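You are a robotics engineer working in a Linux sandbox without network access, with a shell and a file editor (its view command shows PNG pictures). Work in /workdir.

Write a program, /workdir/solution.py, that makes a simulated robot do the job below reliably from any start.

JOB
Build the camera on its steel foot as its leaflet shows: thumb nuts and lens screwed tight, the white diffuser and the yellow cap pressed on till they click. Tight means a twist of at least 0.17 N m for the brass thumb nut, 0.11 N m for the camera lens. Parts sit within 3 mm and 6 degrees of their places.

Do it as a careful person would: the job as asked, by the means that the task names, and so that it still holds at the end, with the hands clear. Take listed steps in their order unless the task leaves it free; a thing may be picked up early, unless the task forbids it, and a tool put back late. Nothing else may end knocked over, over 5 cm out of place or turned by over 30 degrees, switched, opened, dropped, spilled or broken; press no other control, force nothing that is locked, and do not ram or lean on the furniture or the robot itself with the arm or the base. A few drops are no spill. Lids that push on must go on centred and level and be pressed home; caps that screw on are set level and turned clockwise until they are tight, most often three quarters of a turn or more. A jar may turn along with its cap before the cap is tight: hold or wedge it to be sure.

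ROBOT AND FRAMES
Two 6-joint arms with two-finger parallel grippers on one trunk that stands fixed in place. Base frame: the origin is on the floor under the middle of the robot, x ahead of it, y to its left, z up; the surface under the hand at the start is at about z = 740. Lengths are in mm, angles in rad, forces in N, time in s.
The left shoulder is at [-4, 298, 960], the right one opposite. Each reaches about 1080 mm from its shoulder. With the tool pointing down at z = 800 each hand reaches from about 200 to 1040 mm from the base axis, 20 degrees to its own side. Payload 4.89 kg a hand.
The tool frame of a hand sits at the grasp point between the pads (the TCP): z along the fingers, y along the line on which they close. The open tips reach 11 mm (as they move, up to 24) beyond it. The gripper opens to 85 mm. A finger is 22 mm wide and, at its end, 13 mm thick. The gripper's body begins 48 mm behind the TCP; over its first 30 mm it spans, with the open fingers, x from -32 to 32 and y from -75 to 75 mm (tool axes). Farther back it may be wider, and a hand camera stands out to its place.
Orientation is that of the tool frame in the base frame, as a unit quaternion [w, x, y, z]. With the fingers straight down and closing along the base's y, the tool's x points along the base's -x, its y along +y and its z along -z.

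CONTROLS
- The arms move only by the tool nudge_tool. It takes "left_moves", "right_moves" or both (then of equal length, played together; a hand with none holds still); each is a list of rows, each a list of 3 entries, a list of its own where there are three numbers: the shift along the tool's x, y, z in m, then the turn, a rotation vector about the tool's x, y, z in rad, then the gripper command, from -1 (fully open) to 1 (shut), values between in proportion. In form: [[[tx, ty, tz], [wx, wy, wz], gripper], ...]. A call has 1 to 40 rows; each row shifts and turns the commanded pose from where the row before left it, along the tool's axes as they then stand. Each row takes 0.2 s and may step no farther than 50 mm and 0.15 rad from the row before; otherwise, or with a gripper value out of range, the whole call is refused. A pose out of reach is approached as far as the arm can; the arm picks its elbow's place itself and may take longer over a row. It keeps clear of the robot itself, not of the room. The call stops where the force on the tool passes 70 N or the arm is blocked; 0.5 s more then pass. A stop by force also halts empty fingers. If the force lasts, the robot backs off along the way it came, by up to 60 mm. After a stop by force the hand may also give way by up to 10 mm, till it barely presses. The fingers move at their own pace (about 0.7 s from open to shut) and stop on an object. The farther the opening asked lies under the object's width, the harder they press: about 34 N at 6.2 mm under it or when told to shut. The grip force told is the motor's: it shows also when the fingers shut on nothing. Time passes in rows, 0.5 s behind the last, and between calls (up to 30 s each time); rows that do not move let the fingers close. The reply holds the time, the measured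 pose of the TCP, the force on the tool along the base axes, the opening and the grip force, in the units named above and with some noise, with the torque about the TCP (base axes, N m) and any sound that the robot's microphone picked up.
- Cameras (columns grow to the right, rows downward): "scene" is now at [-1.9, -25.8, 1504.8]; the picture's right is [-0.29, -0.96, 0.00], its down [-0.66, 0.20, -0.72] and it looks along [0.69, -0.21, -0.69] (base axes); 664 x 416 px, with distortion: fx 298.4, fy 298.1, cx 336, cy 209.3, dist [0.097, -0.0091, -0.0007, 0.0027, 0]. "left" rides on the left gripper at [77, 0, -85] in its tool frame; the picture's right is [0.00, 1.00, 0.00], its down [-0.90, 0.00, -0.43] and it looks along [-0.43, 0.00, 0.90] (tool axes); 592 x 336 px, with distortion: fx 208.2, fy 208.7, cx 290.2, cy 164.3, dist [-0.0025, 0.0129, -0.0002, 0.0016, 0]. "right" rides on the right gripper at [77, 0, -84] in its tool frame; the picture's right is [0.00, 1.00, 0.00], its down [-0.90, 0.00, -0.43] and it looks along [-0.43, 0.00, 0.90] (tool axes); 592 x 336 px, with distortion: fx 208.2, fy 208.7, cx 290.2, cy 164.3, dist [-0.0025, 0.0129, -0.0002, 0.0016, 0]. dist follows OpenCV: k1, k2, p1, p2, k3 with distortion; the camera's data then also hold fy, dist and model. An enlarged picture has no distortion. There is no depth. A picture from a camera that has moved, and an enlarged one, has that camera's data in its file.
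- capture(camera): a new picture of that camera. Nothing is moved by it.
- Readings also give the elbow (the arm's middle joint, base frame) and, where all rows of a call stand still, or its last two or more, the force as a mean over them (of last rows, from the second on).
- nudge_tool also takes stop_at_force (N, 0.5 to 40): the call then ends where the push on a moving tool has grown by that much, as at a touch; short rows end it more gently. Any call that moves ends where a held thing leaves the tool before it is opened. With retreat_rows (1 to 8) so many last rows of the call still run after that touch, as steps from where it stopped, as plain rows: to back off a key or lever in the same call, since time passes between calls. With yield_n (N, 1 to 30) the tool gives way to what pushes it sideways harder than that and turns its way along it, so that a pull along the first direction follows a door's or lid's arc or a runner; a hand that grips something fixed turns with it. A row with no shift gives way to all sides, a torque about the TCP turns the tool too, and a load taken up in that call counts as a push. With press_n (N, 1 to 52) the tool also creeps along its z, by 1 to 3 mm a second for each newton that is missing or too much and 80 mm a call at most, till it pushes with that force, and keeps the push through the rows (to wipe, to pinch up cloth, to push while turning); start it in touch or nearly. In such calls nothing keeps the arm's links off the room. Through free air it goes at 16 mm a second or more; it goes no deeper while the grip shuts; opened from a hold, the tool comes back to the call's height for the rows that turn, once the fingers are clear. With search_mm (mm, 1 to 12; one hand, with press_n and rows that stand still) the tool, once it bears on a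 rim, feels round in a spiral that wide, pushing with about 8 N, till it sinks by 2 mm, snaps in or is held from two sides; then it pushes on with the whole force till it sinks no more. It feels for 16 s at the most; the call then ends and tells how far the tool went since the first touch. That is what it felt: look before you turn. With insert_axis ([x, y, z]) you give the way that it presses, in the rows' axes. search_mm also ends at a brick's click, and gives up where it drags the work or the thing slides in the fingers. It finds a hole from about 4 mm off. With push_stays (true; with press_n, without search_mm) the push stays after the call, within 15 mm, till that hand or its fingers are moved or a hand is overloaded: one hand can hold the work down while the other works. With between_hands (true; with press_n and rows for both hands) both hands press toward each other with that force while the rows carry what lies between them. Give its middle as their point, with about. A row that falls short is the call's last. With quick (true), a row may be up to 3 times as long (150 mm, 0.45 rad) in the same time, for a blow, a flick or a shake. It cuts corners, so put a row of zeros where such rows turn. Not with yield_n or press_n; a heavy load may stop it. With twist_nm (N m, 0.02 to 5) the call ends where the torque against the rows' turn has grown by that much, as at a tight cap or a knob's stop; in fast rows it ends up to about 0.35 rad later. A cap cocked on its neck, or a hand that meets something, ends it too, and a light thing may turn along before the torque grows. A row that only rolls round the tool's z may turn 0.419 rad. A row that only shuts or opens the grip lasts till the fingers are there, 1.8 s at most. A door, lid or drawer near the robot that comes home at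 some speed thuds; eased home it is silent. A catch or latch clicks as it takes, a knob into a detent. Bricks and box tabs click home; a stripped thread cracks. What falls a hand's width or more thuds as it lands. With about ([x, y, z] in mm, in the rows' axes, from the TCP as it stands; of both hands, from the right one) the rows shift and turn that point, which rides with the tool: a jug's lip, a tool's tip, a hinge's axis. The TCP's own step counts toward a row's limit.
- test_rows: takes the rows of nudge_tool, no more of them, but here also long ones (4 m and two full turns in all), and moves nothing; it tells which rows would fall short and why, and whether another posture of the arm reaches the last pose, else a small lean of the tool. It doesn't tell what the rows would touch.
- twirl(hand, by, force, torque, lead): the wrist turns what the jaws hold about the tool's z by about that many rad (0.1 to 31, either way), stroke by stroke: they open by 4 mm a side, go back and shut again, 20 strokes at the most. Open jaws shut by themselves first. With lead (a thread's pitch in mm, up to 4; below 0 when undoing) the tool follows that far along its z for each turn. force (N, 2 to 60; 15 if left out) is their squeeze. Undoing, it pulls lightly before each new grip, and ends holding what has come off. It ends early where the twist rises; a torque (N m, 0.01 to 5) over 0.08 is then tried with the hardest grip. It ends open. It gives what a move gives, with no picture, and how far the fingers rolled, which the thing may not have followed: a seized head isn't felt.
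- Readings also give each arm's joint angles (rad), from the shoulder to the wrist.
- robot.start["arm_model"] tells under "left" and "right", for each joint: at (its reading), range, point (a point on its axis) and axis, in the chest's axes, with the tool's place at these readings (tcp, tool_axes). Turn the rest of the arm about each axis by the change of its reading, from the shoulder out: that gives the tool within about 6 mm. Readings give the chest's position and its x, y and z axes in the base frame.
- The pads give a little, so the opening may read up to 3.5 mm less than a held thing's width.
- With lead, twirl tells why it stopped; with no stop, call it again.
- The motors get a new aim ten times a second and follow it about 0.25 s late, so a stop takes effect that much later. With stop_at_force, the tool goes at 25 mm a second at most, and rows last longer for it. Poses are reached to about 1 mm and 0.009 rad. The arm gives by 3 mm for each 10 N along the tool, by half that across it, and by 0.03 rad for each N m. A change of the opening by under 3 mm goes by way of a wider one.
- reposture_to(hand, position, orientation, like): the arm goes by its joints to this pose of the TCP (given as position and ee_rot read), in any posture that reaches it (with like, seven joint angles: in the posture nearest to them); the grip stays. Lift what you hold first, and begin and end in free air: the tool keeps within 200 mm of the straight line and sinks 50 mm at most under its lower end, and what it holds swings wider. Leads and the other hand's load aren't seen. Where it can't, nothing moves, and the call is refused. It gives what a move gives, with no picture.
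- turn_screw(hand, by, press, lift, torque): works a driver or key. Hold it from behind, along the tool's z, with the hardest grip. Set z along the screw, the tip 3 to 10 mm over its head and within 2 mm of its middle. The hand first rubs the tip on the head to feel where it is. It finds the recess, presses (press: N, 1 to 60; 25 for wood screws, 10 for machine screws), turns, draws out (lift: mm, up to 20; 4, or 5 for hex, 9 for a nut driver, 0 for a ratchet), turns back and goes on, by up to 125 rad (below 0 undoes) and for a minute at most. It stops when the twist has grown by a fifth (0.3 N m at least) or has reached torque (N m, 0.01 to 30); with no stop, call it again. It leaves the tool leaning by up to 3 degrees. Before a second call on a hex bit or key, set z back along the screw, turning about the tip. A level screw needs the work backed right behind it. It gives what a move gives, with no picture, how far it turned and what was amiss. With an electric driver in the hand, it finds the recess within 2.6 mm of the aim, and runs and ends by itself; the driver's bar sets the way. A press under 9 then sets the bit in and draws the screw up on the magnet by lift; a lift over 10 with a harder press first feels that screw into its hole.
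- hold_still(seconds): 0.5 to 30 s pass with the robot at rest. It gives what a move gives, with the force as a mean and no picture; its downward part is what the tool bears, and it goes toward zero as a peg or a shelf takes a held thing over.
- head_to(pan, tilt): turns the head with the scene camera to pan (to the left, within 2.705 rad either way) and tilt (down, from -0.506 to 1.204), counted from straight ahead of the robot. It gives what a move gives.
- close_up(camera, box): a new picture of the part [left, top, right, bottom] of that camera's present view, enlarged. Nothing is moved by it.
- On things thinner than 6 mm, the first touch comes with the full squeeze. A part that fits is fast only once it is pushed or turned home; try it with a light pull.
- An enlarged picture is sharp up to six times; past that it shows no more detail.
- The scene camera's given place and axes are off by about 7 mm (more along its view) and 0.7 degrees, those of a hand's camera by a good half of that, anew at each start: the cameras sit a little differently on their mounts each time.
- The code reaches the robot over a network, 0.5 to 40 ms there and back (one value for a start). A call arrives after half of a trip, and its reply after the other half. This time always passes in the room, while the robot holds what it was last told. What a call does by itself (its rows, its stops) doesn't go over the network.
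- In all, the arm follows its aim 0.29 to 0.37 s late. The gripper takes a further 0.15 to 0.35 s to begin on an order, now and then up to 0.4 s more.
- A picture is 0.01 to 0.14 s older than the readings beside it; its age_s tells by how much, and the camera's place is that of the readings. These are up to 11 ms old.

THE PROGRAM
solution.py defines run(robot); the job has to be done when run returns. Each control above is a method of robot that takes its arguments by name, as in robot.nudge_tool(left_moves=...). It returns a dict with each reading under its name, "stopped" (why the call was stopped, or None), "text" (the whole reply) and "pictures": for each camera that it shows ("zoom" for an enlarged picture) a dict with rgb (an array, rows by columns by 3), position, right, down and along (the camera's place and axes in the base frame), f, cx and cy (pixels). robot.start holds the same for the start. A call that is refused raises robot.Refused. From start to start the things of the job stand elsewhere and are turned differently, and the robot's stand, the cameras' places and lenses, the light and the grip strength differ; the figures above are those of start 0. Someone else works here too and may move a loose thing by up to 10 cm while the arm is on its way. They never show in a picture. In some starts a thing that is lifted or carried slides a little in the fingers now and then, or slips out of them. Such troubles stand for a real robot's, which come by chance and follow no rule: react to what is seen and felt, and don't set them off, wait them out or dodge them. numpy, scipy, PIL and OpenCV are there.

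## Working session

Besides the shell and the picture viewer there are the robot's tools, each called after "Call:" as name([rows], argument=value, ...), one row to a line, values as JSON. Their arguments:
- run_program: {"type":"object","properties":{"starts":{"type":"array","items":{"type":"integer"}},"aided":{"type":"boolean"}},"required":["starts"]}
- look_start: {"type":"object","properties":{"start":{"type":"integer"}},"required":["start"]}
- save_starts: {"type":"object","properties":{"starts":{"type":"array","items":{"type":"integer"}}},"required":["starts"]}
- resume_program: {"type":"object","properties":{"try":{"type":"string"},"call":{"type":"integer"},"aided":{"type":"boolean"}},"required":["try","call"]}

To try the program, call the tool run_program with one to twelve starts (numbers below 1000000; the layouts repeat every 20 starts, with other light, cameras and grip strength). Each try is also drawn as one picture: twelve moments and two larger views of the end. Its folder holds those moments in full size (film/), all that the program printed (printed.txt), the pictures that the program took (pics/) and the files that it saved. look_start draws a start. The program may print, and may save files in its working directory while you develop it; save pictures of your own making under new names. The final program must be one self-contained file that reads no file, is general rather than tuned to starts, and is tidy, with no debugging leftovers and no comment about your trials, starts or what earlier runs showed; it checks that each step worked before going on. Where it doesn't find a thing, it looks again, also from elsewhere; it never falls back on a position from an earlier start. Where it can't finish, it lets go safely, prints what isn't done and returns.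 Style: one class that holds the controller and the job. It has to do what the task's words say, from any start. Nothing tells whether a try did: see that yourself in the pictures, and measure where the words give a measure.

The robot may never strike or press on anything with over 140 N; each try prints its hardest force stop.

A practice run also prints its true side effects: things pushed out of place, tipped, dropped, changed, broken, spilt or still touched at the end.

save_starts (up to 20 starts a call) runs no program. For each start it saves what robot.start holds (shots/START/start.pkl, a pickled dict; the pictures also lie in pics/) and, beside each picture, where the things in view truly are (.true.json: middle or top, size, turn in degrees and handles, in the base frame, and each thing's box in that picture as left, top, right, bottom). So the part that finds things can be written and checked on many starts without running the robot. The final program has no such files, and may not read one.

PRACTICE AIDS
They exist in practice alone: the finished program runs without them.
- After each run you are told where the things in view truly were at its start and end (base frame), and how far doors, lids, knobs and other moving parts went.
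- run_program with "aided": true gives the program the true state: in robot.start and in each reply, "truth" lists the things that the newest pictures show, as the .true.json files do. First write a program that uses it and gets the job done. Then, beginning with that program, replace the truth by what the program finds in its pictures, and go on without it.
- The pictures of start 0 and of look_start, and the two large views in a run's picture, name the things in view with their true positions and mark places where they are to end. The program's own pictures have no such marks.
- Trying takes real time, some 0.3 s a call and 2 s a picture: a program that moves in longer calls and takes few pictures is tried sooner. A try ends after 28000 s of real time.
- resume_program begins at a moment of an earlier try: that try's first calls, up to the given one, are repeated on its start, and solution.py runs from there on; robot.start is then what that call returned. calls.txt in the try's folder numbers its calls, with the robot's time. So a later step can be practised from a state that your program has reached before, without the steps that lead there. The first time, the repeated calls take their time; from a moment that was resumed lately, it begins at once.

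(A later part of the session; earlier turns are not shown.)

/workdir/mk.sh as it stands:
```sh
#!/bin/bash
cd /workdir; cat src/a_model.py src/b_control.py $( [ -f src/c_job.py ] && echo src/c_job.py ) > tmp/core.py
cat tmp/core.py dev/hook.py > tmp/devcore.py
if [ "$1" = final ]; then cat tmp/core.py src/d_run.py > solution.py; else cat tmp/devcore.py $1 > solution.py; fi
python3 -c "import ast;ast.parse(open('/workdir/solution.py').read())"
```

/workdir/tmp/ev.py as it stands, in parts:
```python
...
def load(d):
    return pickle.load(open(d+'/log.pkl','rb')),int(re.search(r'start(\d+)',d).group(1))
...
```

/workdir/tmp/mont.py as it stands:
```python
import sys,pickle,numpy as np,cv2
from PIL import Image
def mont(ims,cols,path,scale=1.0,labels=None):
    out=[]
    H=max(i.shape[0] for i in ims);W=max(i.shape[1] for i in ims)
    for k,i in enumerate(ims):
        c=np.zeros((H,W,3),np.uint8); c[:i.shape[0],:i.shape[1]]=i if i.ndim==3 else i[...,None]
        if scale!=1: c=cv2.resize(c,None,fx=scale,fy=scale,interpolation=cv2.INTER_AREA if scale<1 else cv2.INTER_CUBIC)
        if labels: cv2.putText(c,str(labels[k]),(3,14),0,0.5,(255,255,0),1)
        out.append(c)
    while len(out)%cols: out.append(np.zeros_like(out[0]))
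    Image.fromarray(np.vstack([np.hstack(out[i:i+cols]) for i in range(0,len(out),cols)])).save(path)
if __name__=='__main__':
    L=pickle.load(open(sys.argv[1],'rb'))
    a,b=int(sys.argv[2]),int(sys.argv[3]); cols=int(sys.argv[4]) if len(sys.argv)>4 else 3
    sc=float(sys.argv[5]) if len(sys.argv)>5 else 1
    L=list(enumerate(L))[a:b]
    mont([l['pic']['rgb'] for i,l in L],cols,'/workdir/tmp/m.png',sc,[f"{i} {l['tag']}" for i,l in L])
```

```bash
cd /workdir; sed -n 300,600p src/c_job.py; cat dev/hook.py dev/r_job.py
```

```text
            self.rise(max(TABLE + HOVER + 25 - self.aim[2, 3], 20))
            self.locate(item)

    # ------------------------------------------------------------ standing up what has fallen

    def turnings(self, item):
        """Ways of gripping a fallen part so that it can be laid down on another side, as (cost, load, stance)."""
        part, ways = item.part, []
        slope = 1.05 if part in (PROCESSOR, SENSOR) else np.pi / 2
        downs = [DOWN] + [np.array([side * np.sin(slope), 0, -np.cos(slope)]) for side in (-1, 1)]
        for axis, width, patch in flanks_of(part):
            for pose in level_poses(part, item.pose, axis):
                lying = -np.round(pose[2, :3] / abs(pose[2, :3]).max() * 0.51)
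                across = np.arctan2(-pose[0, axis], pose[1, axis])
                for heading, lean, down in product((across, across + np.pi), np.arange(-1.2, 0.9, 0.15),
                                                   [*downs, lying]):
                    tool = stance_pose(np.r_[apply(pose, part.middle), heading, lean])
                    inside = between(tool, pose)
                    later = inside[:3, :3] @ down
                    swing = np.arctan2(later[0], later[2])
                    if abs(later[1]) < 0.1 and -1.21 < swing < 1.2:
                        hull = apply(inside, hull_points(part.solids))
                        tip, cover = best_tip(apply(inside, patch), hull,
                                              [(-tool[2, :3], tool[2, 3] - TABLE), (later, (hull @ later).max())])
                        if cover > 3.5:
                            tool = tool @ pose_at(tip - [0, 0, tip_depth(width)])
                            cost = (self.rank(down) + 3 / cover + (lean + 0.1) ** 2 + (swing + 0.1) ** 2
                                    + 0.1 * abs(wrap(heading - stance_of(self.aim)[3])))
                            ways.append((cost, Record(item=item, pose=between(tool, pose), width=width, down=down),
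                                         stance_of(tool)))
        return ways

    def rank(self, down):
        return 8 * (down[2] + abs(down[1]))

    def turn_up(self, item):
        """Takes a fallen part with a leaning hand and lays it down upright, or a quarter turn nearer to that."""
        ways = []
        for cost, load, stance in self.turnings(item):
            room = self.room_above(stance[None], wide_for(load.width), HOVER, [item], levels=3)[0]
            if room > 1:
                ways.append((cost + 0.1 * max(12 - room, 0), load, stance))
        ways.sort(key=lambda way: way[0])
        for _, load, stance in ways[:8] + ways[8::4]:
            if self.free_spot(load) is not None \
                    and self.travel(stance + [0, 0, HOVER, 0, 0], wide_for(load.width)):
                if self.grip(load, stance):
                    self.set_aside()
                else:
                    self.locate(item)
                return
        raise RuntimeError(f'the fallen {item.part.name} cannot be stood up')

    # ------------------------------------------------------------ making room for the work

    def working_room(self, pose):
        """The least room that the upright hand has over the foot, were that at a pose."""
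        places = apply(pose, np.array([(-STUD, 0, 65.0), (0, 0, 45.0), (STUD, 0, 65.0)]))
        stances = np.array([[*place, heading, 0] for place in places
                            for heading in np.linspace(-np.pi, np.pi, 12, endpoint=False)])
        return np.sort(self.clearance(stances, 33, self.items).reshape(3, -1))[:, 2].min()

    def choose_lane(self):
        """How to slide the foot to where the arm has room: the shift, the lane it sweeps, and what is in that."""
        start, lanes = self.foot.pose[:3, 3], []
        spots = level_grid(self.bay, np.arange(80.0, 320, 10), np.arange(60.0, 400, 10), 0).reshape(-1, 3)
        for spot in sorted(spots, key=lambda spot: np.linalg.norm(spot - start)):
            way = spot - start
            poses = [pose_at(way) @ self.foot.pose, pose_at(spot, [0, 0, np.arctan2(way[1], way[0])])]
            if len(lanes) < 40 and min(self.working_room(pose) for pose in poses) > 10:
                lane = np.vstack([apply(pose, hull_points([box(150, 110, 0, 0)])) for pose in [self.foot.pose, *poses]])
                outline = cv2.convexHull(lane[:, :2].astype(np.float32))
                blocking = [item for item in self.items if not item.placed
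                            and any(cv2.pointPolygonTest(outline, tuple(point[:2]), False) > 0
                                    for point in apply(item.pose, skin_of(item.part)))]
                lanes.append((way, lane, blocking))
        if not lanes:
            raise RuntimeError('the arm has no room to work on the bench')
        return min(lanes, key=lambda lane: np.linalg.norm(lane[0]) + 30 * len(lane[2]))

    def draw_foot(self):
        """Slides the foot by a stud to where the arm has room over it, clearing its way first."""
        way, lane, blocking = self.choose_lane()
        self.clear_away(blocking, lane)
        start = self.foot.pose[:3, 3]
        studs = [self.foot.pose @ pose_at([x, 0, 0]) for x in (-STUD, STUD)]
        post = Record(part=POST, pose=max(studs, key=lambda pose: pose[:3, 3] @ way))
        stance, _ = self.choose_grasp(post)
        if stance is None:
            return self.make_room(post)
        load = Record(item=post, pose=between(stance_pose(stance), post.pose), width=POST.width)
        if self.travel(stance + [0, 0, HOVER - POST.tip, 0, 0], wide_for(POST.width)) and self.grip(load, stance):
            self.move(pose_at(way) @ self.aim, 4, stop_at_force=25)
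            self.ease()
            self.let_go(HOVER + 40)
            ahead = post.pose[:3, 3] - start - 0.7 * way
            self.foot.pose = pose_at([*post.pose[:2, 3], TABLE], [0, 0, np.arctan2(ahead[1], ahead[0])]) \
                @ pose_at([-STUD, 0, 0])
        self.locate_stack()

    # ------------------------------------------------------------ building

    def holding_stances(self, pose, turns):
        """Stances that put the load at a pose, turned about its axis by each of `turns`."""
        return np.array([stance_of(pose @ pose_at(turn=[0, 0, turn]) @ np.linalg.inv(self.load.pose))
                         for turn in turns])

    def choose_turn(self, step):
        """How to turn the load on its seat so that the hand has most room."""
        part = step.part
        turns = np.array(ENDWAYS) if part.grips else np.linspace(-np.pi, np.pi, 36, endpoint=False)
        stances = self.holding_stances(self.seat_of(step), turns)
        height = self.top() + 15 - step.seat
        far = self.room_above(stances, part.width + 9, height, self.stacked())
        near = self.room_above(stances, part.width + 9, height)
        cost = (0.3 * abs(wrap(stances[:, 3] - stance_of(self.aim)[3]))
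                - np.minimum(near, 8) - 0.3 * np.minimum(far, 25))
        return turns[cost.argmin()]

    def check_load(self):
        """Measures how the load sits in the fingers, where it may have slid; tells whether it shows."""
        part = self.load.item.part
        view = self.close_view(part, self.held_pose, 16)
        start = view.tool @ self.load.pose
        pose, share = fit_edges([view], part, start, np.array([1, 1, 0, 0, 0, 0]), 1.2)
        if share < 0.65:
            tries = [view.tool @ pose_at([0, 0, sink], [0, turn, 0]) @ self.load.pose
                     for sink in (0, 2.5, 5, 8) for turn in (-0.2, 0, 0.2)]
            pose, share = max((fit_edges([view], part, snap(view, part, pose, 4),
                                         np.array([2, 0.3, 2, 0, 0.1, 0]), 1.5, frame=view.tool) for pose in tries),
                              key=lambda result: result[1])
        if share > 0.6:
            self.load.pose = between(view.tool, pose)
        return share > 0.6

    def feed(self, step):
        """Lowers the load from just over the part that takes it; tells whether it gets to its rest."""
        if self.lower(8.5, 0.7) and self.holds() and self.held_height > step.entry - 1.7:
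            self.send([self.aim] * 3, press_n=9, search_mm=3.5, insert_axis=(-self.aim[2, :3]).tolist())
            self.ease()
        for force in (6, 8, 11, 14):
            left = self.held_height - step.rest
            if not self.holds() or self.held_height > step.entry - 1.7:
                break
            if left < 8 or not self.lower(left - 4, 3, force):
                self.lower(self.held_height - step.rest + 9, 0.7, force)
            if self.held_height - step.rest < 1.3:
                return self.holds()
            self.ease()
        return False

    def put(self, step):
        """Carries the load over its seat and lowers it till it rests; tells whether it does."""
        for _ in range(3):
            turn = self.choose_turn(step)
            stance = self.holding_stances(self.seat_of(step), [turn])[0]
            if not (self.carry_low(stance + [0, 0, self.top() + 14 - step.seat, 0, 0]) and self.check_load()):
                return False
            if not self.measure_stack([self.close_view(self.stack(), self.foot.pose, 0)], ignored=1.0):
                self.locate_stack()
                continue
            goal = self.seat_of(step) @ pose_at([0, 0, -step.seat], [0, 0, turn]) @ np.linalg.inv(self.load.pose)
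            if self.top() - step.entry > 5:
                self.settle(pose_at([0, 0, self.top() + 3]) @ goal, 1.0, 2)
                self.lower(self.held_height - step.entry - 3, 3)
            if self.held_height < step.entry + 20 and self.holds():
                self.settle(pose_at([0, 0, step.entry + 2.5]) @ goal)
                if self.feed(step):
                    return True
            if not self.holds():
                return False
            self.lift_off()
        return False

    def lift_off(self):
        """Draws the load straight up off the camera, without pulling hard."""
        for _ in range(4):
            self.ease()
            if not self.rise(self.top() + 8 - self.held_height, 2, stop_at_force=7) or not self.holds():
                return
        raise RuntimeError(f'the {self.load.item.part.name} is stuck')

    def twist_holds(self, torque):
        """Shuts the fingers and turns on in small steps; tells whether the twist gets to `torque`."""
        self.set_fingers(0)
        twists = [0.0]
        while len(twists) < 15 and min(twists[-2:]) < torque:
            self.send([self.aim @ pose_at(turn=[0, 0, 0.02])])
            twists.append(self.reading[self.hand + '_wrist_torque'][2])
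        return min(twists[-2:]) >= torque

    def centre_on(self, step, height):
        """Puts the open fingers upright round a step's part."""
        pose = pose_at([0, 0, height - step.seat]) @ self.seat_of(step)
        self.settle(stance_pose(self.grasp_like(step.part, pose, np.r_[stance_of(self.aim)[:4], 0])), 0.5, 3)
        self.load.pose = between(self.tool, pose)

    def screw(self, step):
        """Turns the part in the fingers down its thread; tells whether it got tight."""
        height = step.rest
        if np.hypot(*self.load.pose[:2, 3]) > 1 or abs(stance_of(self.tool)[4]) > 0.02:
            self.set_fingers(step.part.width + 9)
            self.centre_on(step, height)
        for _ in range(6):
            self.reading = self.robot.twirl(hand=self.hand, by=14.0, force=15, torque=step.torque + 0.08, lead=PITCH)
            stopped, self.aim, self.opening = self.reading['stopped'], self.tool, self.gap
            height = max(height - self.reading['fingers rolled'] * PITCH / (2 * np.pi), step.seat)
            self.centre_on(step, height)
            if stopped and self.twist_holds(step.torque + 0.07):
                return True
        return False

    def clicked(self):
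        return self.sounds[-1:] in (['snap'], ['click'])

    def press(self, step):
        """Pushes the part in the fingers on till it clicks, but not so hard that they slide."""
        for force in (10, 13, 16):
            if not self.clicked():
                self.lower(9, 0.5, force)

    def press_home(self, item):
        """Presses a ring or a cap down with the fingertips."""
        top = item.part.solids[0]
        opening = 2 * top.bore + 3 if top.bore else 12
        stance = np.r_[item.pose[:3, 3] + [0, 0, top.z1 + tip_depth(opening) + 5], stance_of(self.aim)[3], 0]
        self.set_fingers(opening)
        self.settle(stance_pose(np.r_[stance[:2], self.aim[2, 3], stance[3:]]), 0.6, 3)
        self.move(stance_pose(stance), 5, stop_at_force=8)
        self.lower(20, 0.7, 24)
        self.rise(TABLE + self.top() + 40 - self.aim[2, 3], 10)

    def inspect(self, item, step):
        """Looks at a part that has been let go; tells whether it sits in its place."""
        part = item.part
        self.measure_stack([self.close_view(self.stack(), self.foot.pose, 0)], ignored=0.5)
        seat, others = self.seat_of(step), self.near_bodies(item)
        pose, share = fit_edges([self.close_view(part, seat, 14)], part, seat, lying_spread(part), 1.5, others)
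        if share < 0.5 or np.linalg.norm(pose[:3, 3] - seat[:3, 3]) > 1.5:
            item.pose = seat
            views = self.views_round(part, seat)
            self.measure_stack(views)
            seat, spread = self.seat_of(step), np.array([2, 2, 2, 0.05, 0.05, 0.05 * bool(part.grips)])
            pose, share = max((fit_edges(views, part, pose_at([0, 0, height - step.seat]) @ seat, spread, 2.5, others)
                               for height in np.linspace(step.seat, step.entry, 2 + int(step.entry - step.seat) // 4)),
                              key=lambda result: result[1])
        item.pose = upright(pose)
        return share > 0.45 and np.linalg.norm(pose[:3, 3] - seat[:3, 3]) < 2.2 and tilt_of(pose) < 0.06

    def do(self, step):
        """Carries out a step of the leaflet, trying again where it goes wrong."""
        item = self.loose(step.part)[0]
        for _ in range(10):
            direct = self.take(item)
            if item.pose[2, 3] > TABLE + 5:
                self.lift_off()
            self.sounds = []
            if not (direct and self.put(step)):
                self.set_aside()
                continue
            if step.torque and not self.screw(step):
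                raise RuntimeError(f'the {item.part.name} does not get tight')
            if step.click:
                self.press(step)
            self.let_go(max(self.top(), step.seat + item.part.height) + 40)
            if step.click and not self.clicked():
                self.press_home(item)
                if not self.clicked():
                    raise RuntimeError(f'the {item.part.name} does not click')
            item.placed = self.inspect(item, step)
            if item.placed:
                return
        raise RuntimeError(f'the {item.part.name} does not go into its place')

    def prepare(self):
        self.find_bay()
        self.survey()
        self.locate_stack()
        for _ in range(6):
            if self.working_room(self.foot.pose) > 4:
                return
            self.draw_foot()
        raise RuntimeError('the steel foot lies where the arm has no room')


# ---- development hooks
import pickle, time, traceback, sys
np.set_printoptions(precision=2, suppress=True, linewidth=170)
TRUE = dict(zip(['camera foot','processor board','brass spacer','sensor board','camera housing','brass thumb nut','colour filter','camera lens','focus ring','light ring','diffuser ring','dust cap'], KINDS))
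class Spy:
    def __init__(s, robot):
        s._r = robot; s.start = robot.start; s.Refused = getattr(robot, 'Refused', Exception); s.truth = robot.start.get('truth'); s.n = 0; s.calls = []
    def __getattr__(s, name):
        f = getattr(s._r, name)
        def call(**k):
            r = f(**k); s.n += 1
            if r.get('truth'): s.truth = r['truth']
            if k.get('search_mm') or name == 'twirl' or r.get('heard'): TRACE.append('c%d %s %s' % (s.n, name, r['text'].split('head pan')[1][22:].replace('\n', '|')[:300]))
            s.calls.append((s.n, name, k, {a: b for a, b in r.items() if a not in ('pictures', 'truth')}))
            return r
        return call
class Dev(CameraBuilder):
    pics = None
    def __init__(self, robot):
        super().__init__(Spy(robot))
    def view_of(self, picture):
        if self.pics is None: self.pics = []
        view = super().view_of(picture)
        view.index = len(self.pics)
        self.pics.append(dict(pic=picture, hand=self.hand, reading={k: v for k, v in self.reading.items() if k.startswith(self.hand)}, fix=self.camera_fix, tag='c%d %s' % (self.robot.n, sys._getframe(2).f_code.co_name), bay=self.bay,
                              items=[(KINDS.index(i.part) if i.part in KINDS else -1, i.pose, i.placed) for i in self.items], truth=self.robot.truth,
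                              load=self.load and (KINDS.index(self.load.item.part), self.load.pose)))
        return view
    def dump(self):
        pickle.dump(self.pics, open('log.pkl', 'wb'))
        pickle.dump(self.robot.calls, open('calls.pkl', 'wb'))
def fmt(x):
    if isinstance(x, Record):
        if hasattr(x, 'solids'): return x.name
        if hasattr(x, 'entry'): return 'step:' + x.part.name
        if hasattr(x, 'placed'): return '%s@%s' % (x.part.name, fmt(x.pose))
        if hasattr(x, 'rgb'): return 'v%d' % x.index
        return 'rec'
    if isinstance(x, np.ndarray) and x.shape == (4, 4): return '<%.1f %.1f %.1f>' % tuple(x[:3, 3])
    if isinstance(x, (list, tuple)): return '[' + ','.join(fmt(y) for y in x) + ']'
    if isinstance(x, float): return '%.2f' % x
    return str(x)
TRACE = []
def trace(name, state=False):
    if not hasattr(CameraBuilder, name): return
    f = getattr(CameraBuilder, name)
    def g(self, *a, **k):
        head = '%s(%s)' % (name, ','.join([fmt(x) for x in a] + ['%s=%s' % (n, fmt(x)) for n, x in k.items()]))
        r = f(self, *a, **k)
        line = 'c%d %s -> %s' % (self.robot.n, head, fmt(r))
        if state:
            R = self.reading; h = self.hand
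            line += ' F%s gap %.1f' % (R[h + '_force'], self.gap) + (' T%s' % R[h + '_wrist_torque'] if name == 'twist_holds' else '')
            if self.load: line += ' held ' + fmt(self.held_pose[:3, 3] - [0, 0, TABLE])
            if R.get('heard'): line += ' HEARD %s' % R['heard']
            if R['stopped']: line += ' STOP' + ('' if 'force on the tool changed' in R['stopped'] else ' ' + R['stopped'][:150])
            if name == 'check_load' and self.robot.truth and self.load:
                line += ' TRUE ' + str([(t['centre'], t['tilt']) for t in self.robot.truth if TRUE.get(t['name']) is self.load.item.part and t['centre'][2] > 790])
        TRACE.append(line); return r
    setattr(Dev, name, g)
for n in 'measure locate locate_stack set_aside put screw inspect draw_foot press_home lift_off'.split(): trace(n)
for n in 'lower grip twist_holds feed check_load carry'.split(): trace(n, True)
_fit = fit_edges
def fit_edges(*a, **k):
    r = _fit(*a, **k)
    name = sys._getframe(1).f_code.co_name
    if name in ('measure', 'measure_stack', 'check_load', 'inspect'):
        d = between(a[2], r[0]); TRACE.append('   %s %s share %.2f moved %.2f %.2f %.2f yaw %.3f' % (name, fmt(a[0]), r[1], *d[:3, 3], yaw_of(d)))
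    return r
def checkpoint(b, tag):
    d = {k: v for k, v in b.__dict__.items() if k not in ('robot', 'pics', 'points')}
    b.__dict__.setdefault('points', []).append((b.robot.n, b.reading['time_s'], tag, pickle.dumps((d, b.robot.start))))
    TRACE.append('== c%d t%.0f %s' % (b.robot.n, b.reading['time_s'], tag))
def restore(robot, path):
    pts = pickle.load(open(path + '/points.pkl', 'rb'))
    n, t, tag, blob = min(pts, key=lambda p: abs(p[1] - robot.start['time_s']))
    d, start = pickle.loads(blob)
    b = Dev.__new__(Dev); b.robot = Spy(robot); b.robot.start = start; b.robot.n = n; b.__dict__.update(d)
    b.points = [p for p in pts if p[0] < n]
    for i in b.items: i.part = [k for k in KINDS if k.name == i.part.name][0]
    return b, tag
def finish_dev(b):
    b.dump(); pickle.dump(b.__dict__.get('points'), open('points.pkl', 'wb')); open('trace.txt', 'w').write('\n'.join(TRACE) + '\n')
RESUME = '/workdir/runs/010_start13'
LAST = 13
def run(robot):
    if robot.start['time_s'] > 1: b, first = restore(robot, RESUME)
    else: b, first = Dev(robot), None
    try:
        if first is None:
            b.prepare(); first = 0
            TRACE.append('fix %s bay %s' % (fmt(b.camera_fix), fmt(b.bay)))
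        for i in range(first, LAST):
            checkpoint(b, i); b.do(STEPS[i])
        checkpoint(b, LAST); b.rise(60); print('all done')
    except Exception:
        print(traceback.format_exc()[-500:]); TRACE.append(traceback.format_exc())
    finish_dev(b)
```

```bash
cd /workdir; ./mk.sh dev/r_job.py; ls runs | tail -5; python3 - <<'E'
import pickle
L=pickle.load(open('runs/014_start0/log.pkl','rb'))
print(len(L)); 
for t in L[-1]['truth']:
    if 'housing' in t['name'] or 'cap' in t['name']: print(t)
E
cat tmp/ev.py tmp/ov.py; df -h /workdir | tail -1; du -sh runs
```

```text
014_start0
014_start11
014_start2
014_start7
015_start0
61
{'name': 'camera housing', 'centre': [800.0, -383.0, 765.0], 'size': [102.0, 56.0, 49.0], 'yaw': 143.0, 'tilt': 177, 'foot_top_z': [738.0, 792.0]}
{'name': 'dust cap', 'centre': [849.0, -249.0, 746.0], 'size': [37.0, 37.0, 13.0], 'yaw': -60.0, 'tilt': 0, 'foot_top_z': [740.0, 753.0]}
import sys,pickle,glob,time,re;sys.path[:0]=['/workdir/tmp']
from devcore import *
from bench import bench,things
from mont import mont
def load(d):
    return pickle.load(open(d+'/log.pkl','rb')),int(re.search(r'start(\d+)',d).group(1))
def view_from(l,fix=None):
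    v=make_view(l['pic']);h=l['hand'];r=l['reading'];w,x,y,z=r[h+'_ee_rot']
    v.tool=pose_at(r[h+'_position']);v.tool[:3,:3]=v.pose[:3,:3]@CAMERA_AXES.T
    v.told[:3,3]=apply(v.tool,CAMERA_PLACE);v.pose=v.told@(l['fix'] if fix is None else fix)
    v.hand=[(gripper_solids(r[h+'_opening']),v.tool,1.0)];return v
def truth_items(k):
    return [Record(part=TRUE[t['name']],pose=pose_at(t['centre'][:2]+[740],[0,0,np.radians(t['yaw'])]),placed=False) for t in things(k%20) if t['name'] in TRUE]
def draw(v,part,pose,im=None,col=(0,255,0),scale=1):
    im=np.clip(v.rgb,0,255).astype('u1') if im is None else im
    p=edges_of(part,unapply(pose,v.pose[:3,3]))[0];s=edges_seen(v,part,pose)
    for x,y in (project(v,apply(pose,p[s]))+.5)*scale-.5:
        if 0<=x<im.shape[1]-1 and 0<=y<im.shape[0]-1: im[int(round(y)),int(round(x))]=col
    return im
"""overlay: run a b [cols]"""
from ev import *
d=sorted(glob.glob('/workdir/runs/*'+sys.argv[1]+'*'))[-1];L,k=load(d);ims=[];lab=[]
idx=[int(a) for a in sys.argv[2].split(',')] if ':' not in sys.argv[2] else range(*map(int,sys.argv[2].split(':')))
for i in idx:
    if i>=len(L): break
    l=L[i];v=view_from(l);im=np.clip(v.rgb*min(1.8,120/np.median(v.rgb)),0,255).astype('u1')
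    if len(sys.argv)<=5:
      for ki,pose,placed in (L[i+1] if i+1<len(L) and not l['load'] else l)['items']:
        if (not l['load'] or ki!=l['load'][0] or placed) and in_picture(v,project(v,pose[:3,3]),-200): draw(v,KINDS[ki],pose,im)
      if l['load']: draw(v,KINDS[l['load'][0]],v.tool@l['load'][1],im,(255,0,255))
    ims.append(im);lab.append(f"{i} {l['tag']}")
mont(ims,int(sys.argv[3]) if len(sys.argv)>3 else 3,'/workdir/tmp/m.png',float(sys.argv[4]) if len(sys.argv)>4 else 1,lab)
/dev/vda        252G  2.1G   80G   3% /
596M	runs
```

Call:
run_program(starts=[22,31,33,25], aided=true)

```text
start 22: the program ran to its end; ended at 1104 s after 469 calls; force stops 0; side effects: none; picture: runs/016_start22/film.png
truly, at the start (base frame, mm): camera foot middle [610.0, 406.0, 773.0], turned 123.0 degrees; processor board middle [649.0, 708.0, 748.0], turned 162.0 degrees; brass spacer middle [600.0, 273.0, 749.0], turned -55.0 degrees; brass spacer middle [681.0, 225.0, 749.0], turned -129.0 degrees; sensor board middle [812.0, 644.0, 747.0], turned -89.0 degrees; camera housing middle [768.0, 297.0, 764.0], turned 88.0 degrees; colour filter middle [637.0, 242.0, 747.0], turned -157.0 degrees; focus ring middle [540.0, 600.0, 746.0], turned 146.0 degrees; light ring middle [814.0, 502.0, 750.0], turned -60.0 degrees; brass thumb nut middle [647.0, 563.0, 747.0], turned -147.0 degrees; brass thumb nut middle [727.0, 400.0, 747.0], turned -159.0 degrees; camera lens middle [610.0, 633.0, 772.0], turned 96.0 degrees; diffuser ring middle [834.0, 405.0, 744.0], turned 61.0 degrees; dust cap middle [710.0, 584.0, 746.0], turned 150.0 degrees; red lead middle [609.0, 58.0, 743.0]; blue lead middle [610.0, 138.0, 743.0]
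truly, at the end (base frame, mm): camera foot middle [610.0, 407.0, 773.0], turned 123.0 degrees; processor board middle [610.0, 406.0, 765.0], turned 122.0 degrees; brass spacer middle [589.0, 438.0, 768.0], turned -52.0 degrees; sensor board middle [609.0, 407.0, 784.0], turned -58.0 degrees; camera housing middle [609.0, 406.0, 778.0], turned 123.0 degrees; colour filter middle [610.0, 406.0, 804.0], turned -173.0 degrees; focus ring middle [610.0, 406.0, 827.0], turned 129.0 degrees; light ring middle [610.0, 406.0, 843.0], turned -58.0 degrees; brass thumb nut middle [590.0, 438.0, 804.0], turned 147.0 degrees; brass thumb nut middle [629.0, 375.0, 804.0], turned 175.0 degrees; camera lens middle [609.0, 406.0, 830.0], turned 101.0 degrees; diffuser ring middle [610.0, 406.0, 852.0], turned 62.0 degrees; dust cap middle [609.0, 406.0, 863.0], turned 152.0 degrees; blue plug middle [708.0, 155.0, 746.0], turned -90.0 degrees; blue lead middle [610.0, 138.0, 743.0]; blue plug middle [708.0, 121.0, 746.0], turned -90.0 degrees
all done

start 31: the program ran to its end; ended at 1159 s after 471 calls; force stops 0; side effects: none; picture: runs/016_start31/film.png
truly, at the start (base frame, mm): camera foot middle [561.0, 579.0, 773.0], turned 92.0 degrees; processor board middle [720.0, 541.0, 748.0], turned -12.0 degrees; brass spacer middle [582.0, 290.0, 749.0], turned 87.0 degrees; brass spacer middle [793.0, 269.0, 749.0], turned -51.0 degrees; sensor board middle [690.0, 167.0, 747.0], turned -157.0 degrees; camera housing middle [703.0, 348.0, 764.0], turned 59.0 degrees; colour filter middle [683.0, 256.0, 747.0], turned 67.0 degrees; focus ring middle [590.0, 400.0, 746.0], turned -166.0 degrees; light ring middle [838.0, 573.0, 750.0], turned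 -81.0 degrees; brass thumb nut middle [788.0, 370.0, 747.0], turned 7.0 degrees; brass thumb nut middle [743.0, 639.0, 747.0], turned -56.0 degrees; camera lens middle [699.0, 463.0, 772.0], turned 44.0 degrees; diffuser ring middle [867.0, 432.0, 744.0], turned 31.0 degrees; dust cap middle [875.0, 284.0, 746.0], turned 1.0 degrees; red lead middle [609.0, 8.0, 743.0]; blue lead middle [610.0, 88.0, 743.0]
truly, at the end (base frame, mm): camera foot middle [597.0, 459.0, 773.0], turned 105.0 degrees; processor board middle [597.0, 459.0, 765.0], turned -75.0 degrees; brass spacer middle [607.0, 423.0, 768.0], turned 70.0 degrees; brass spacer middle [588.0, 494.0, 768.0], turned -52.0 degrees; camera housing middle [598.0, 459.0, 778.0], turned 105.0 degrees; colour filter middle [597.0, 459.0, 804.0], turned 63.0 degrees; focus ring middle [598.0, 459.0, 827.0], turned 159.0 degrees; light ring middle [597.0, 459.0, 843.0], turned -85.0 degrees; brass thumb nut middle [587.0, 494.0, 804.0], turned 179.0 degrees; brass thumb nut middle [607.0, 423.0, 804.0], turned -94.0 degrees; camera lens middle [598.0, 459.0, 830.0], turned 40.0 degrees; diffuser ring middle [597.0, 459.0, 852.0], turned 27.0 degrees; dust cap middle [598.0, 459.0, 863.0], turned -4.0 degrees; blue plug middle [708.0, 105.0, 746.0], turned -90.0 degrees; blue lead middle [610.0, 88.0, 743.0]; camera leaflet middle [1028.0, 425.0, 873.0], turned -88.0 degrees
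all done

start 33: the program ran to its end; ended at 1201 s after 515 calls; force stops 0; side effects: none; picture: runs/016_start33/film.png
truly, at the start (base frame, mm): camera foot middle [586.0, 392.0, 773.0], turned -87.0 degrees; processor board middle [683.0, 593.0, 748.0], turned 3.0 degrees; brass spacer middle [667.0, 535.0, 749.0], turned -100.0 degrees; brass spacer middle [821.0, 312.0, 749.0], turned 141.0 degrees; sensor board middle [720.0, 339.0, 747.0], turned -59.0 degrees; camera housing middle [723.0, 169.0, 764.0], turned -87.0 degrees; colour filter middle [622.0, 163.0, 747.0], turned -86.0 degrees; focus ring middle [881.0, 564.0, 746.0], turned 177.0 degrees; light ring middle [793.0, 543.0, 750.0], turned -84.0 degrees; brass thumb nut middle [506.0, 512.0, 747.0], turned -35.0 degrees; brass thumb nut middle [719.0, 507.0, 747.0], turned 162.0 degrees; camera lens middle [618.0, 514.0, 772.0], turned -3.0 degrees; diffuser ring middle [841.0, 417.0, 744.0], turned -45.0 degrees; dust cap middle [611.0, 284.0, 746.0], turned 116.0 degrees; blue lead middle [610.0, 38.0, 743.0]; red lead middle [609.0, -42.0, 743.0]
truly, at the end (base frame, mm): camera foot middle [585.0, 391.0, 773.0], turned -87.0 degrees; processor board middle [585.0, 391.0, 765.0], turned -87.0 degrees; brass spacer middle [587.0, 354.0, 768.0], turned -123.0 degrees; brass spacer middle [583.0, 428.0, 768.0], turned 134.0 degrees; sensor board middle [585.0, 391.0, 784.0], turned -87.0 degrees; camera housing middle [585.0, 391.0, 778.0], turned -87.0 degrees; colour filter middle [584.0, 391.0, 804.0], turned -113.0 degrees; focus ring middle [585.0, 391.0, 827.0], turned -131.0 degrees; light ring middle [585.0, 391.0, 843.0], turned -81.0 degrees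; brass thumb nut middle [583.0, 428.0, 804.0], turned -54.0 degrees; brass thumb nut middle [587.0, 354.0, 804.0], turned 129.0 degrees; camera lens middle [585.0, 391.0, 830.0], turned 10.0 degrees; diffuser ring middle [585.0, 391.0, 852.0], turned -42.0 degrees; dust cap middle [585.0, 391.0, 863.0], turned 119.0 degrees; blue lead middle [610.0, 38.0, 743.0]; blue plug middle [708.0, 55.0, 746.0], turned -90.0 degrees
all done

start 25: the program ran to its end; ended at 1123 s after 433 calls; force stops 0; side effects: none; picture: runs/016_start25/film.png
truly, at the start (base frame, mm): camera foot middle [807.0, -157.0, 773.0], turned -131.0 degrees; processor board middle [1001.0, -112.0, 748.0], turned 87.0 degrees; brass spacer middle [714.0, -216.0, 749.0], turned -160.0 degrees; brass spacer middle [639.0, -277.0, 749.0], turned 93.0 degrees; sensor board middle [749.0, -418.0, 747.0], turned 93.0 degrees; camera housing middle [611.0, -372.0, 764.0], turned -51.0 degrees; colour filter middle [871.0, -431.0, 747.0], turned -44.0 degrees; focus ring middle [1083.0, -174.0, 746.0], turned 136.0 degrees; light ring middle [922.0, -229.0, 750.0], turned -46.0 degrees; brass thumb nut middle [973.0, -293.0, 747.0], turned 162.0 degrees; brass thumb nut middle [661.0, -172.0, 747.0], turned -42.0 degrees; camera lens middle [740.0, -84.0, 772.0], turned -104.0 degrees; diffuser ring middle [883.0, -326.0, 744.0], turned -21.0 degrees; dust cap middle [736.0, -302.0, 746.0], turned 62.0 degrees; blue lead middle [529.0, -404.0, 743.0]; blue plug middle [610.0, -461.0, 746.0], turned -135.0 degrees
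truly, at the end (base frame, mm): camera foot middle [806.0, -157.0, 773.0], turned -137.0 degrees; processor board middle [806.0, -157.0, 765.0], turned 44.0 degrees; brass spacer middle [780.0, -182.0, 768.0], turned -165.0 degrees; brass spacer middle [833.0, -132.0, 768.0], turned 86.0 degrees; sensor board middle [806.0, -157.0, 784.0], turned 44.0 degrees; camera housing middle [806.0, -157.0, 778.0], turned -137.0 degrees; colour filter middle [805.0, -157.0, 804.0], turned -40.0 degrees; focus ring middle [806.0, -156.0, 827.0], turned 40.0 degrees; light ring middle [806.0, -157.0, 843.0], turned -43.0 degrees; brass thumb nut middle [833.0, -132.0, 804.0], turned 138.0 degrees; brass thumb nut middle [779.0, -182.0, 804.0], turned -73.0 degrees; camera lens middle [806.0, -157.0, 830.0], turned -105.0 degrees; diffuser ring middle [806.0, -157.0, 852.0], turned -18.0 degrees; dust cap middle [806.0, -157.0, 863.0], turned 66.0 degrees; camera leaflet middle [1078.0, -446.0, 873.0], turned -137.0 degrees; blue plug middle [610.0, -461.0, 746.0], turned -135.0 degrees
all done
```

```bash
cd /workdir; grep -v '^ *File\|^ *[~^]' runs/016_start22/trace.txt | cut -c1-190 | awk '/== c.* 6$/{p=1} p' | head -120; for s in 31 33 25; do echo; echo $s; grep -c . runs/016_start$s/trace.txt; grep -i 'locate\|set_aside\|press_home\|lift_off\|False\|STOP [a-z]\|search\|draw_foot' runs/016_start$s/trace.txt | grep -v '^c[0-9]* lower\|twirl\|twist_holds' | cut -c1-200; done
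```

```text
== c275 t618 6
   measure [v65] share 0.97 moved -0.05 -0.19 -0.00 yaw 0.000
c279 measure(thumb nut@<646.5 562.8 740.0>,v65) -> True
c283 grip(rec,[646.48 563.11 770.26   0.17   0.  ]) -> True F[0.0, 0.4, 0.3] gap 23.0 held [646.46 563.57  -0.  ]
c284 carry([590.39 437.02 855.1   -0.47   0.  ]) -> True F[0.5, -0.2, -0.4] gap 23.0 held [590.11 436.48  85.5 ]
   check_load [v66] share 0.97 moved 0.61 -0.07 0.00 yaw 0.000
c285 check_load() -> True F[0.5, -0.2, -0.4] gap 23.0 held [590.63 436.14  85.5 ] TRUE [([590.0, 437.0, 833.0], 1), ([630.0, 375.0, 804.0], 0)]
   measure_stack [v67] share 0.91 moved -0.09 0.53 0.00 yaw -0.003
c288 lower(6.10,3) -> False F[0.2, -0.5, -0.9] gap 23.0 held [589.87 436.96  68.3 ]
c290 lower(8.50,0.70) -> True F[-1.2, 0.5, -1.1] gap 23.0 held [590.39 437.28  61.7 ] STOP
c291 lower(8.70,0.70,6) -> True F[-0.9, -0.5, -0.2] gap 23.0 held [590.46 437.23  61.7 ] STOP
c291 feed(step:thumb nut) -> True F[-0.9, -0.5, -0.2] gap 23.0 held [590.46 437.23  61.7 ] STOP
c291 put(step:thumb nut) -> True
c292 twirl |fingers rolled: 13.998|strokes: 6
c296 twirl |fingers rolled: 13.998|strokes: 6
c300 twirl |fingers rolled: 10.385|strokes: 6|stopped: the twist at the wrist rose to the torque asked for
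c306 twist_holds(0.24) -> True F[1.3, 1.7, 0.6] gap 23.6 T[0.08, -0.03, 0.25] held [590.23 437.85  56.91]
c306 screw(step:thumb nut) -> True
   measure_stack [v68] share 0.94 moved 0.31 0.43 -0.00 yaw 0.003
   inspect [v69] share 0.90 moved 0.24 -0.68 0.00 yaw -0.000
c310 inspect(thumb nut@<590.2 437.9 796.9>,step:thumb nut) -> True
== c310 t808 7
   measure [v71] share 0.96 moved -0.03 -0.18 -0.00 yaw 0.000
c313 measure(colour filter@<636.6 242.3 740.0>,v71) -> True
c319 grip(rec,[636.53 242.17 771.46  -0.17   0.  ]) -> True F[-0.5, -0.2, -0.2] gap 19.7 held [636.65 241.79  -0.  ]
c320 carry([625.27 309.15 787.51  -0.47   0.  ]) -> True F[0.1, -0.1, -0.4] gap 19.7 held [625.43 309.33  15.2 ]
c321 carry([609.51 405.82 856.6   -0.47   0.  ]) -> True F[-0.1, 0.0, 0.4] gap 19.7 held [610.18 405.7   84.8 ]
   check_load [v72] share 0.97 moved -0.17 -0.18 -0.00 yaw -0.000
c322 check_load() -> True F[-0.1, 0.0, 0.4] gap 19.7 held [609.95 405.62  84.8 ] TRUE [([610.0, 406.0, 832.0], 1)]
   measure_stack [v73] share 0.90 moved 0.35 0.29 -0.00 yaw -0.001
c325 lower(8.50,3) -> False F[-0.5, -0.9, 0.0] gap 19.7 held [610.22 405.87  66.2 ]
c332 lower(8.50,0.70) -> False F[0.3, 0.2, 0.4] gap 19.7 held [610.26 405.75  56.9 ]
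c333 lower(8.90,0.70,6) -> True F[0.3, -0.3, 0.7] gap 19.7 held [610.16 405.65  56.8 ] STOP
c333 feed(step:colour filter) -> True F[0.3, -0.3, 0.7] gap 19.7 held [610.16 405.65  56.8 ] STOP
c333 put(step:colour filter) -> True
   measure_stack [v74] share 0.90 moved 0.36 0.03 -0.00 yaw -0.001
   inspect [v75] share 0.97 moved 0.32 -0.57 0.00 yaw -0.000
c337 inspect(colour filter@<610.2 405.6 796.8>,step:colour filter) -> True
== c337 t838 8
   measure [v77] share 0.81 moved 0.18 0.11 -0.00 yaw 0.000
c341 measure(lens@<607.6 540.7 740.0>,v77) -> True
c347 grip(rec,[607.83 540.63 805.38  -0.52   0.  ]) -> True F[-0.2, 0.0, 1.0] gap 29.8 held [608.05 540.25   0.  ]
c348 carry([607.88 516.36 821.3   -0.47   0.  ]) -> True F[0.6, 0.6, -0.5] gap 29.8 held [608.18 516.67  16.  ]
c349 carry([609.56 405.8  891.5   -0.47   0.  ]) -> True F[-0.2, 0.8, -0.8] gap 29.8 held [609.62 405.41  86.4 ]
   check_load [v78] share 0.85 moved -0.09 -0.08 0.00 yaw -0.000
c350 check_load() -> True F[-0.2, 0.8, -0.8] gap 29.8 held [609.5  405.38  86.4 ] TRUE [([609.0, 406.0, 859.0], 0)]
   measure_stack [v79] share 0.86 moved 0.27 0.01 -0.00 yaw 0.001
c353 lower(10.00,3) -> False F[0.5, 0.3, -1.2] gap 29.8 held [609.5  405.58  65.2 ]
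c355 lower(8.50,0.70) -> True F[-0.5, 0.3, -3.5] gap 29.8 held [609.7  405.38  59.9 ] STOP
c356 lower(9.30,0.70,6) -> True F[-1.3, -0.1, -1.4] gap 29.8 held [609.7  405.38  59.9 ] STOP
c356 feed(step:lens) -> True F[-1.3, -0.1, -1.4] gap 29.8 held [609.7  405.38  59.9 ] STOP
c356 put(step:lens) -> True
c357 twirl |fingers rolled: 13.998|strokes: 6
c361 twirl |fingers rolled: 4.643|strokes: 4|stopped: the twist at the wrist rose to the torque asked for
c365 twist_holds(0.18) -> True F[-0.4, -0.5, -0.5] gap 29.6 T[0.0, 0.01, 0.21] held [609.92 405.75  57.23]
c365 screw(step:lens) -> True
   measure_stack [v80] share 0.92 moved 0.37 -0.10 -0.00 yaw -0.011
   inspect [v81] share 0.82 moved 0.02 -0.26 -0.00 yaw 0.000
c369 inspect(lens@<609.9 405.7 797.2>,step:lens) -> True
== c369 t962 9
   measure [v83] share 0.99 moved 0.14 -0.13 -0.00 yaw 0.000
c373 measure(focus ring@<539.7 599.4 740.0>,v83) -> True
c377 grip(rec,[540.01 599.66 766.85  -0.7   -0.3 ]) -> True F[0.2, -0.3, 0.0] gap 41.5 held [540.14 599.64  -0.  ]
c378 carry([567.38 521.43 780.5   -1.05  -0.3 ]) -> True F[-0.5, -0.3, -0.1] gap 41.5 held [567.03 520.52  14.  ]
c379 lower(26,1.00,3) -> True F[-0.5, 1.0, 0.9] gap 41.5 held [567.63 520.32   0.1 ] STOP
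c381 set_aside() -> None
   measure [v85] share 0.95 moved 0.12 0.13 -0.00 yaw 0.000
c385 measure(focus ring@<567.6 520.3 740.0>,v85) -> True
c389 grip(rec,[567.56 520.72 764.59  -1.05   0.  ]) -> True F[0.6, 0.2, -1.4] gap 41.7 held [567.39 520.67   0.  ]
c390 carry([573.97 503.07 780.52  -1.     0.  ]) -> True F[0.0, 0.4, 0.7] gap 41.7 held [574.09 503.37  16.3 ]
c391 carry([609.88 406.23 900.5   -1.     0.  ]) -> True F[0.3, 0.7, -0.5] gap 41.7 held [609.79 406.97 136.4 ]
   check_load [v86] share 0.94 moved -0.32 -0.04 -0.00 yaw 0.000
c392 check_load() -> True F[0.3, 0.7, -0.5] gap 41.7 held [609.58 407.22 136.4 ] TRUE [([610.0, 407.0, 882.0], 0)]
   measure_stack [v87] share 0.93 moved 0.26 0.18 -0.00 yaw -0.004
c400 lower(8.50,0.70) -> False F[-0.9, 0.4, -0.8] gap 41.7 held [609.68 406.23 116.1 ]
c401 lower(31.10,3,6) -> False F[-0.2, 0.1, -0.4] gap 41.7 held [609.68 406.33  84.9 ]
c402 lower(12.90,0.70,6) -> True F[-0.2, -0.1, -0.2] gap 41.7 held [609.48 406.33  81.5 ] STOP
c402 feed(step:focus ring) -> True F[-0.2, -0.1, -0.2] gap 41.7 held [609.48 406.33  81.5 ] STOP
c402 put(step:focus ring) -> True
   measure_stack [v88] share 0.89 moved 0.15 0.31 -0.00 yaw -0.004
   inspect [v89] share 0.92 moved -0.21 0.25 -0.00 yaw -0.000
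c406 inspect(focus ring@<609.5 406.3 821.5>,step:focus ring) -> True
== c406 t1014 10
   measure [v91] share 0.83 moved 0.06 0.14 0.00 yaw 0.000
c410 measure(light ring@<813.9 501.8 740.0>,v91) -> True
c414 grip(rec,[813.99 502.46 762.25  -1.05   0.  ]) -> True F[0.4, -1.0, -0.5] gap 57.9 held [814.26 502.52   0.  ]
c415 carry([704.09 450.78 778.99  -1.     0.  ]) -> True F[-0.1, 0.2, 0.1] gap 57.9 held [703.37 449.17  15.8 ]
c416 carry([609.83 406.3  899.2   -1.     0.  ]) -> True F[-1.1, -1.0, 0.5] gap 57.9 held [609.82 406.65 135.8 ]
   check_load [v92] share 0.84 moved 0.36 -0.02 -0.00 yaw 0.000
c417 check_load() -> True F[-1.1, -1.0, 0.5] gap 57.9 held [609.99 406.33 135.8 ] TRUE [([610.0, 406.0, 886.0], 0)]
   measure_stack [v93] share 0.90 moved -0.05 0.16 0.00 yaw -0.004
c420 lower(8.50,0.70) -> False F[-3.0, 2.6, 1.7] gap 57.9 held [609.88 405.8  116.  ]
c421 lower(19.00,3,6) -> False F[-6.1, 1.5, 1.9] gap 57.9 held [609.81 406.08  97.3 ]
c422 lower(13.30,0.70,6) -> True F[-0.9, 0.2, 0.6] gap 57.9 held [610.09 406.03  93.3 ] STOP
c422 feed(step:light ring) -> True F[-0.9, 0.2, 0.6] gap 57.9 held [610.09 406.03  93.3 ] STOP
c422 put(step:light ring) -> True
   measure_stack [v94] share 0.89 moved -0.04 0.50 -0.00 yaw -0.010
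   inspect [v95] share 0.85 moved -0.00 -0.50 0.00 yaw -0.000
c426 inspect(light ring@<610.1 406.0 833.3>,step:light ring) -> True
== c426 t1045 11
   measure [v97] share 0.98 moved -0.10 -0.08 -0.00 yaw 0.000
c430 measure(diffuser@<834.4 404.7 740.0>,v97) -> True
c436 grip(rec,[834.5  404.9  761.25  -1.05   0.  ]) -> True F[-0.1, 0.3, 0.3] gap 57.9 held [834.71 405.06   0.  ]
c437 carry([725.1  405.64 777.28  -1.01   0.  ]) -> True F[0.3, 0.3, -0.5] gap 57.9 held [724.4  405.58  16.4 ]
c438 carry([609.87 406.24 897.3   -1.01   0.  ]) -> True F[0.5, -0.4, -0.5] gap 57.9 held [610.35 406.56 135.8 ]
   check_load [v98] share 0.97 moved -0.22 -0.01 -0.00 yaw 0.000
c439 check_load() -> True F[0.5, -0.4, -0.5] gap 57.9 held [610.22 406.74 135.8 ] TRUE [([610.0, 407.0, 880.0], 0)]
   measure_stack [v99] share 0.89 moved 0.03 -0.44 -0.00 yaw 0.010
c442 lower(8.80,3) -> False F[-0.8, -0.4, -0.3] gap 57.9 held [609.69 405.96 116.3 ]
c444 nudge_tool |heard: snap
c444 lower(8.50,0.70) -> False F[-3.0, 0.4, 4.6] gap 57.9 held [609.89 406.15 107.8 ] HEARD snap
c445 lower(7.80,0.70,6) -> True F[-0.2, -0.2, 1.1] gap 57.9 held [609.84 406.17 107.8 ] STOP
c445 feed(step:diffuser) -> True F[-0.2, -0.2, 1.1] gap 57.9 held [609.84 406.17 107.8 ] STOP
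c445 put(step:diffuser) -> True
   measure_stack [v100] share 0.90 moved 0.10 -0.04 -0.00 yaw 0.001
   inspect [v101] share 0.99 moved 0.18 0.08 0.00 yaw 0.000
c449 inspect(diffuser@<609.8 406.2 847.8>,step:diffuser) -> True
== c449 t1077 12
   measure [v103] share 1.00 moved -0.15 0.08 0.00 yaw 0.000
c453 measure(dust cap@<710.3 583.6 740.0>,v103) -> True

31
271
c25 locate_stack() -> None
c39 set_aside() -> None
c67 locate_stack() -> None
c67 draw_foot() -> None
c81 set_aside() -> None
c261 set_aside() -> None
c394 set_aside() -> None

33
323
c25 locate_stack() -> None
c39 set_aside() -> None
c75 set_aside() -> None
c146 feed(step:sensor board) -> False F[0.1, -0.8, 1.2] gap 24.1 held [585.73 392.51  43.3 ] STOP
c147 lift_off() -> None
c162 feed(step:sensor board) -> False F[-0.2, -0.5, 2.0] gap 24.1 held [586.03 391.67  42.58] STOP
c163 lift_off() -> None
c182 feed(step:sensor board) -> False F[-0.3, 1.0, 2.2] gap 24.1 held [586.09 391.66  42.61] STOP
c183 lift_off() -> None
c183 put(step:sensor board) -> False
c187 set_aside() -> None
c246 set_aside() -> None
c292 set_aside() -> None
c358 set_aside() -> None
c410 set_aside() -> None
c447 set_aside() -> None

25
258
c37 locate_stack() -> None
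c49 set_aside() -> None
c215 set_aside() -> None
c328 set_aside() -> None
```

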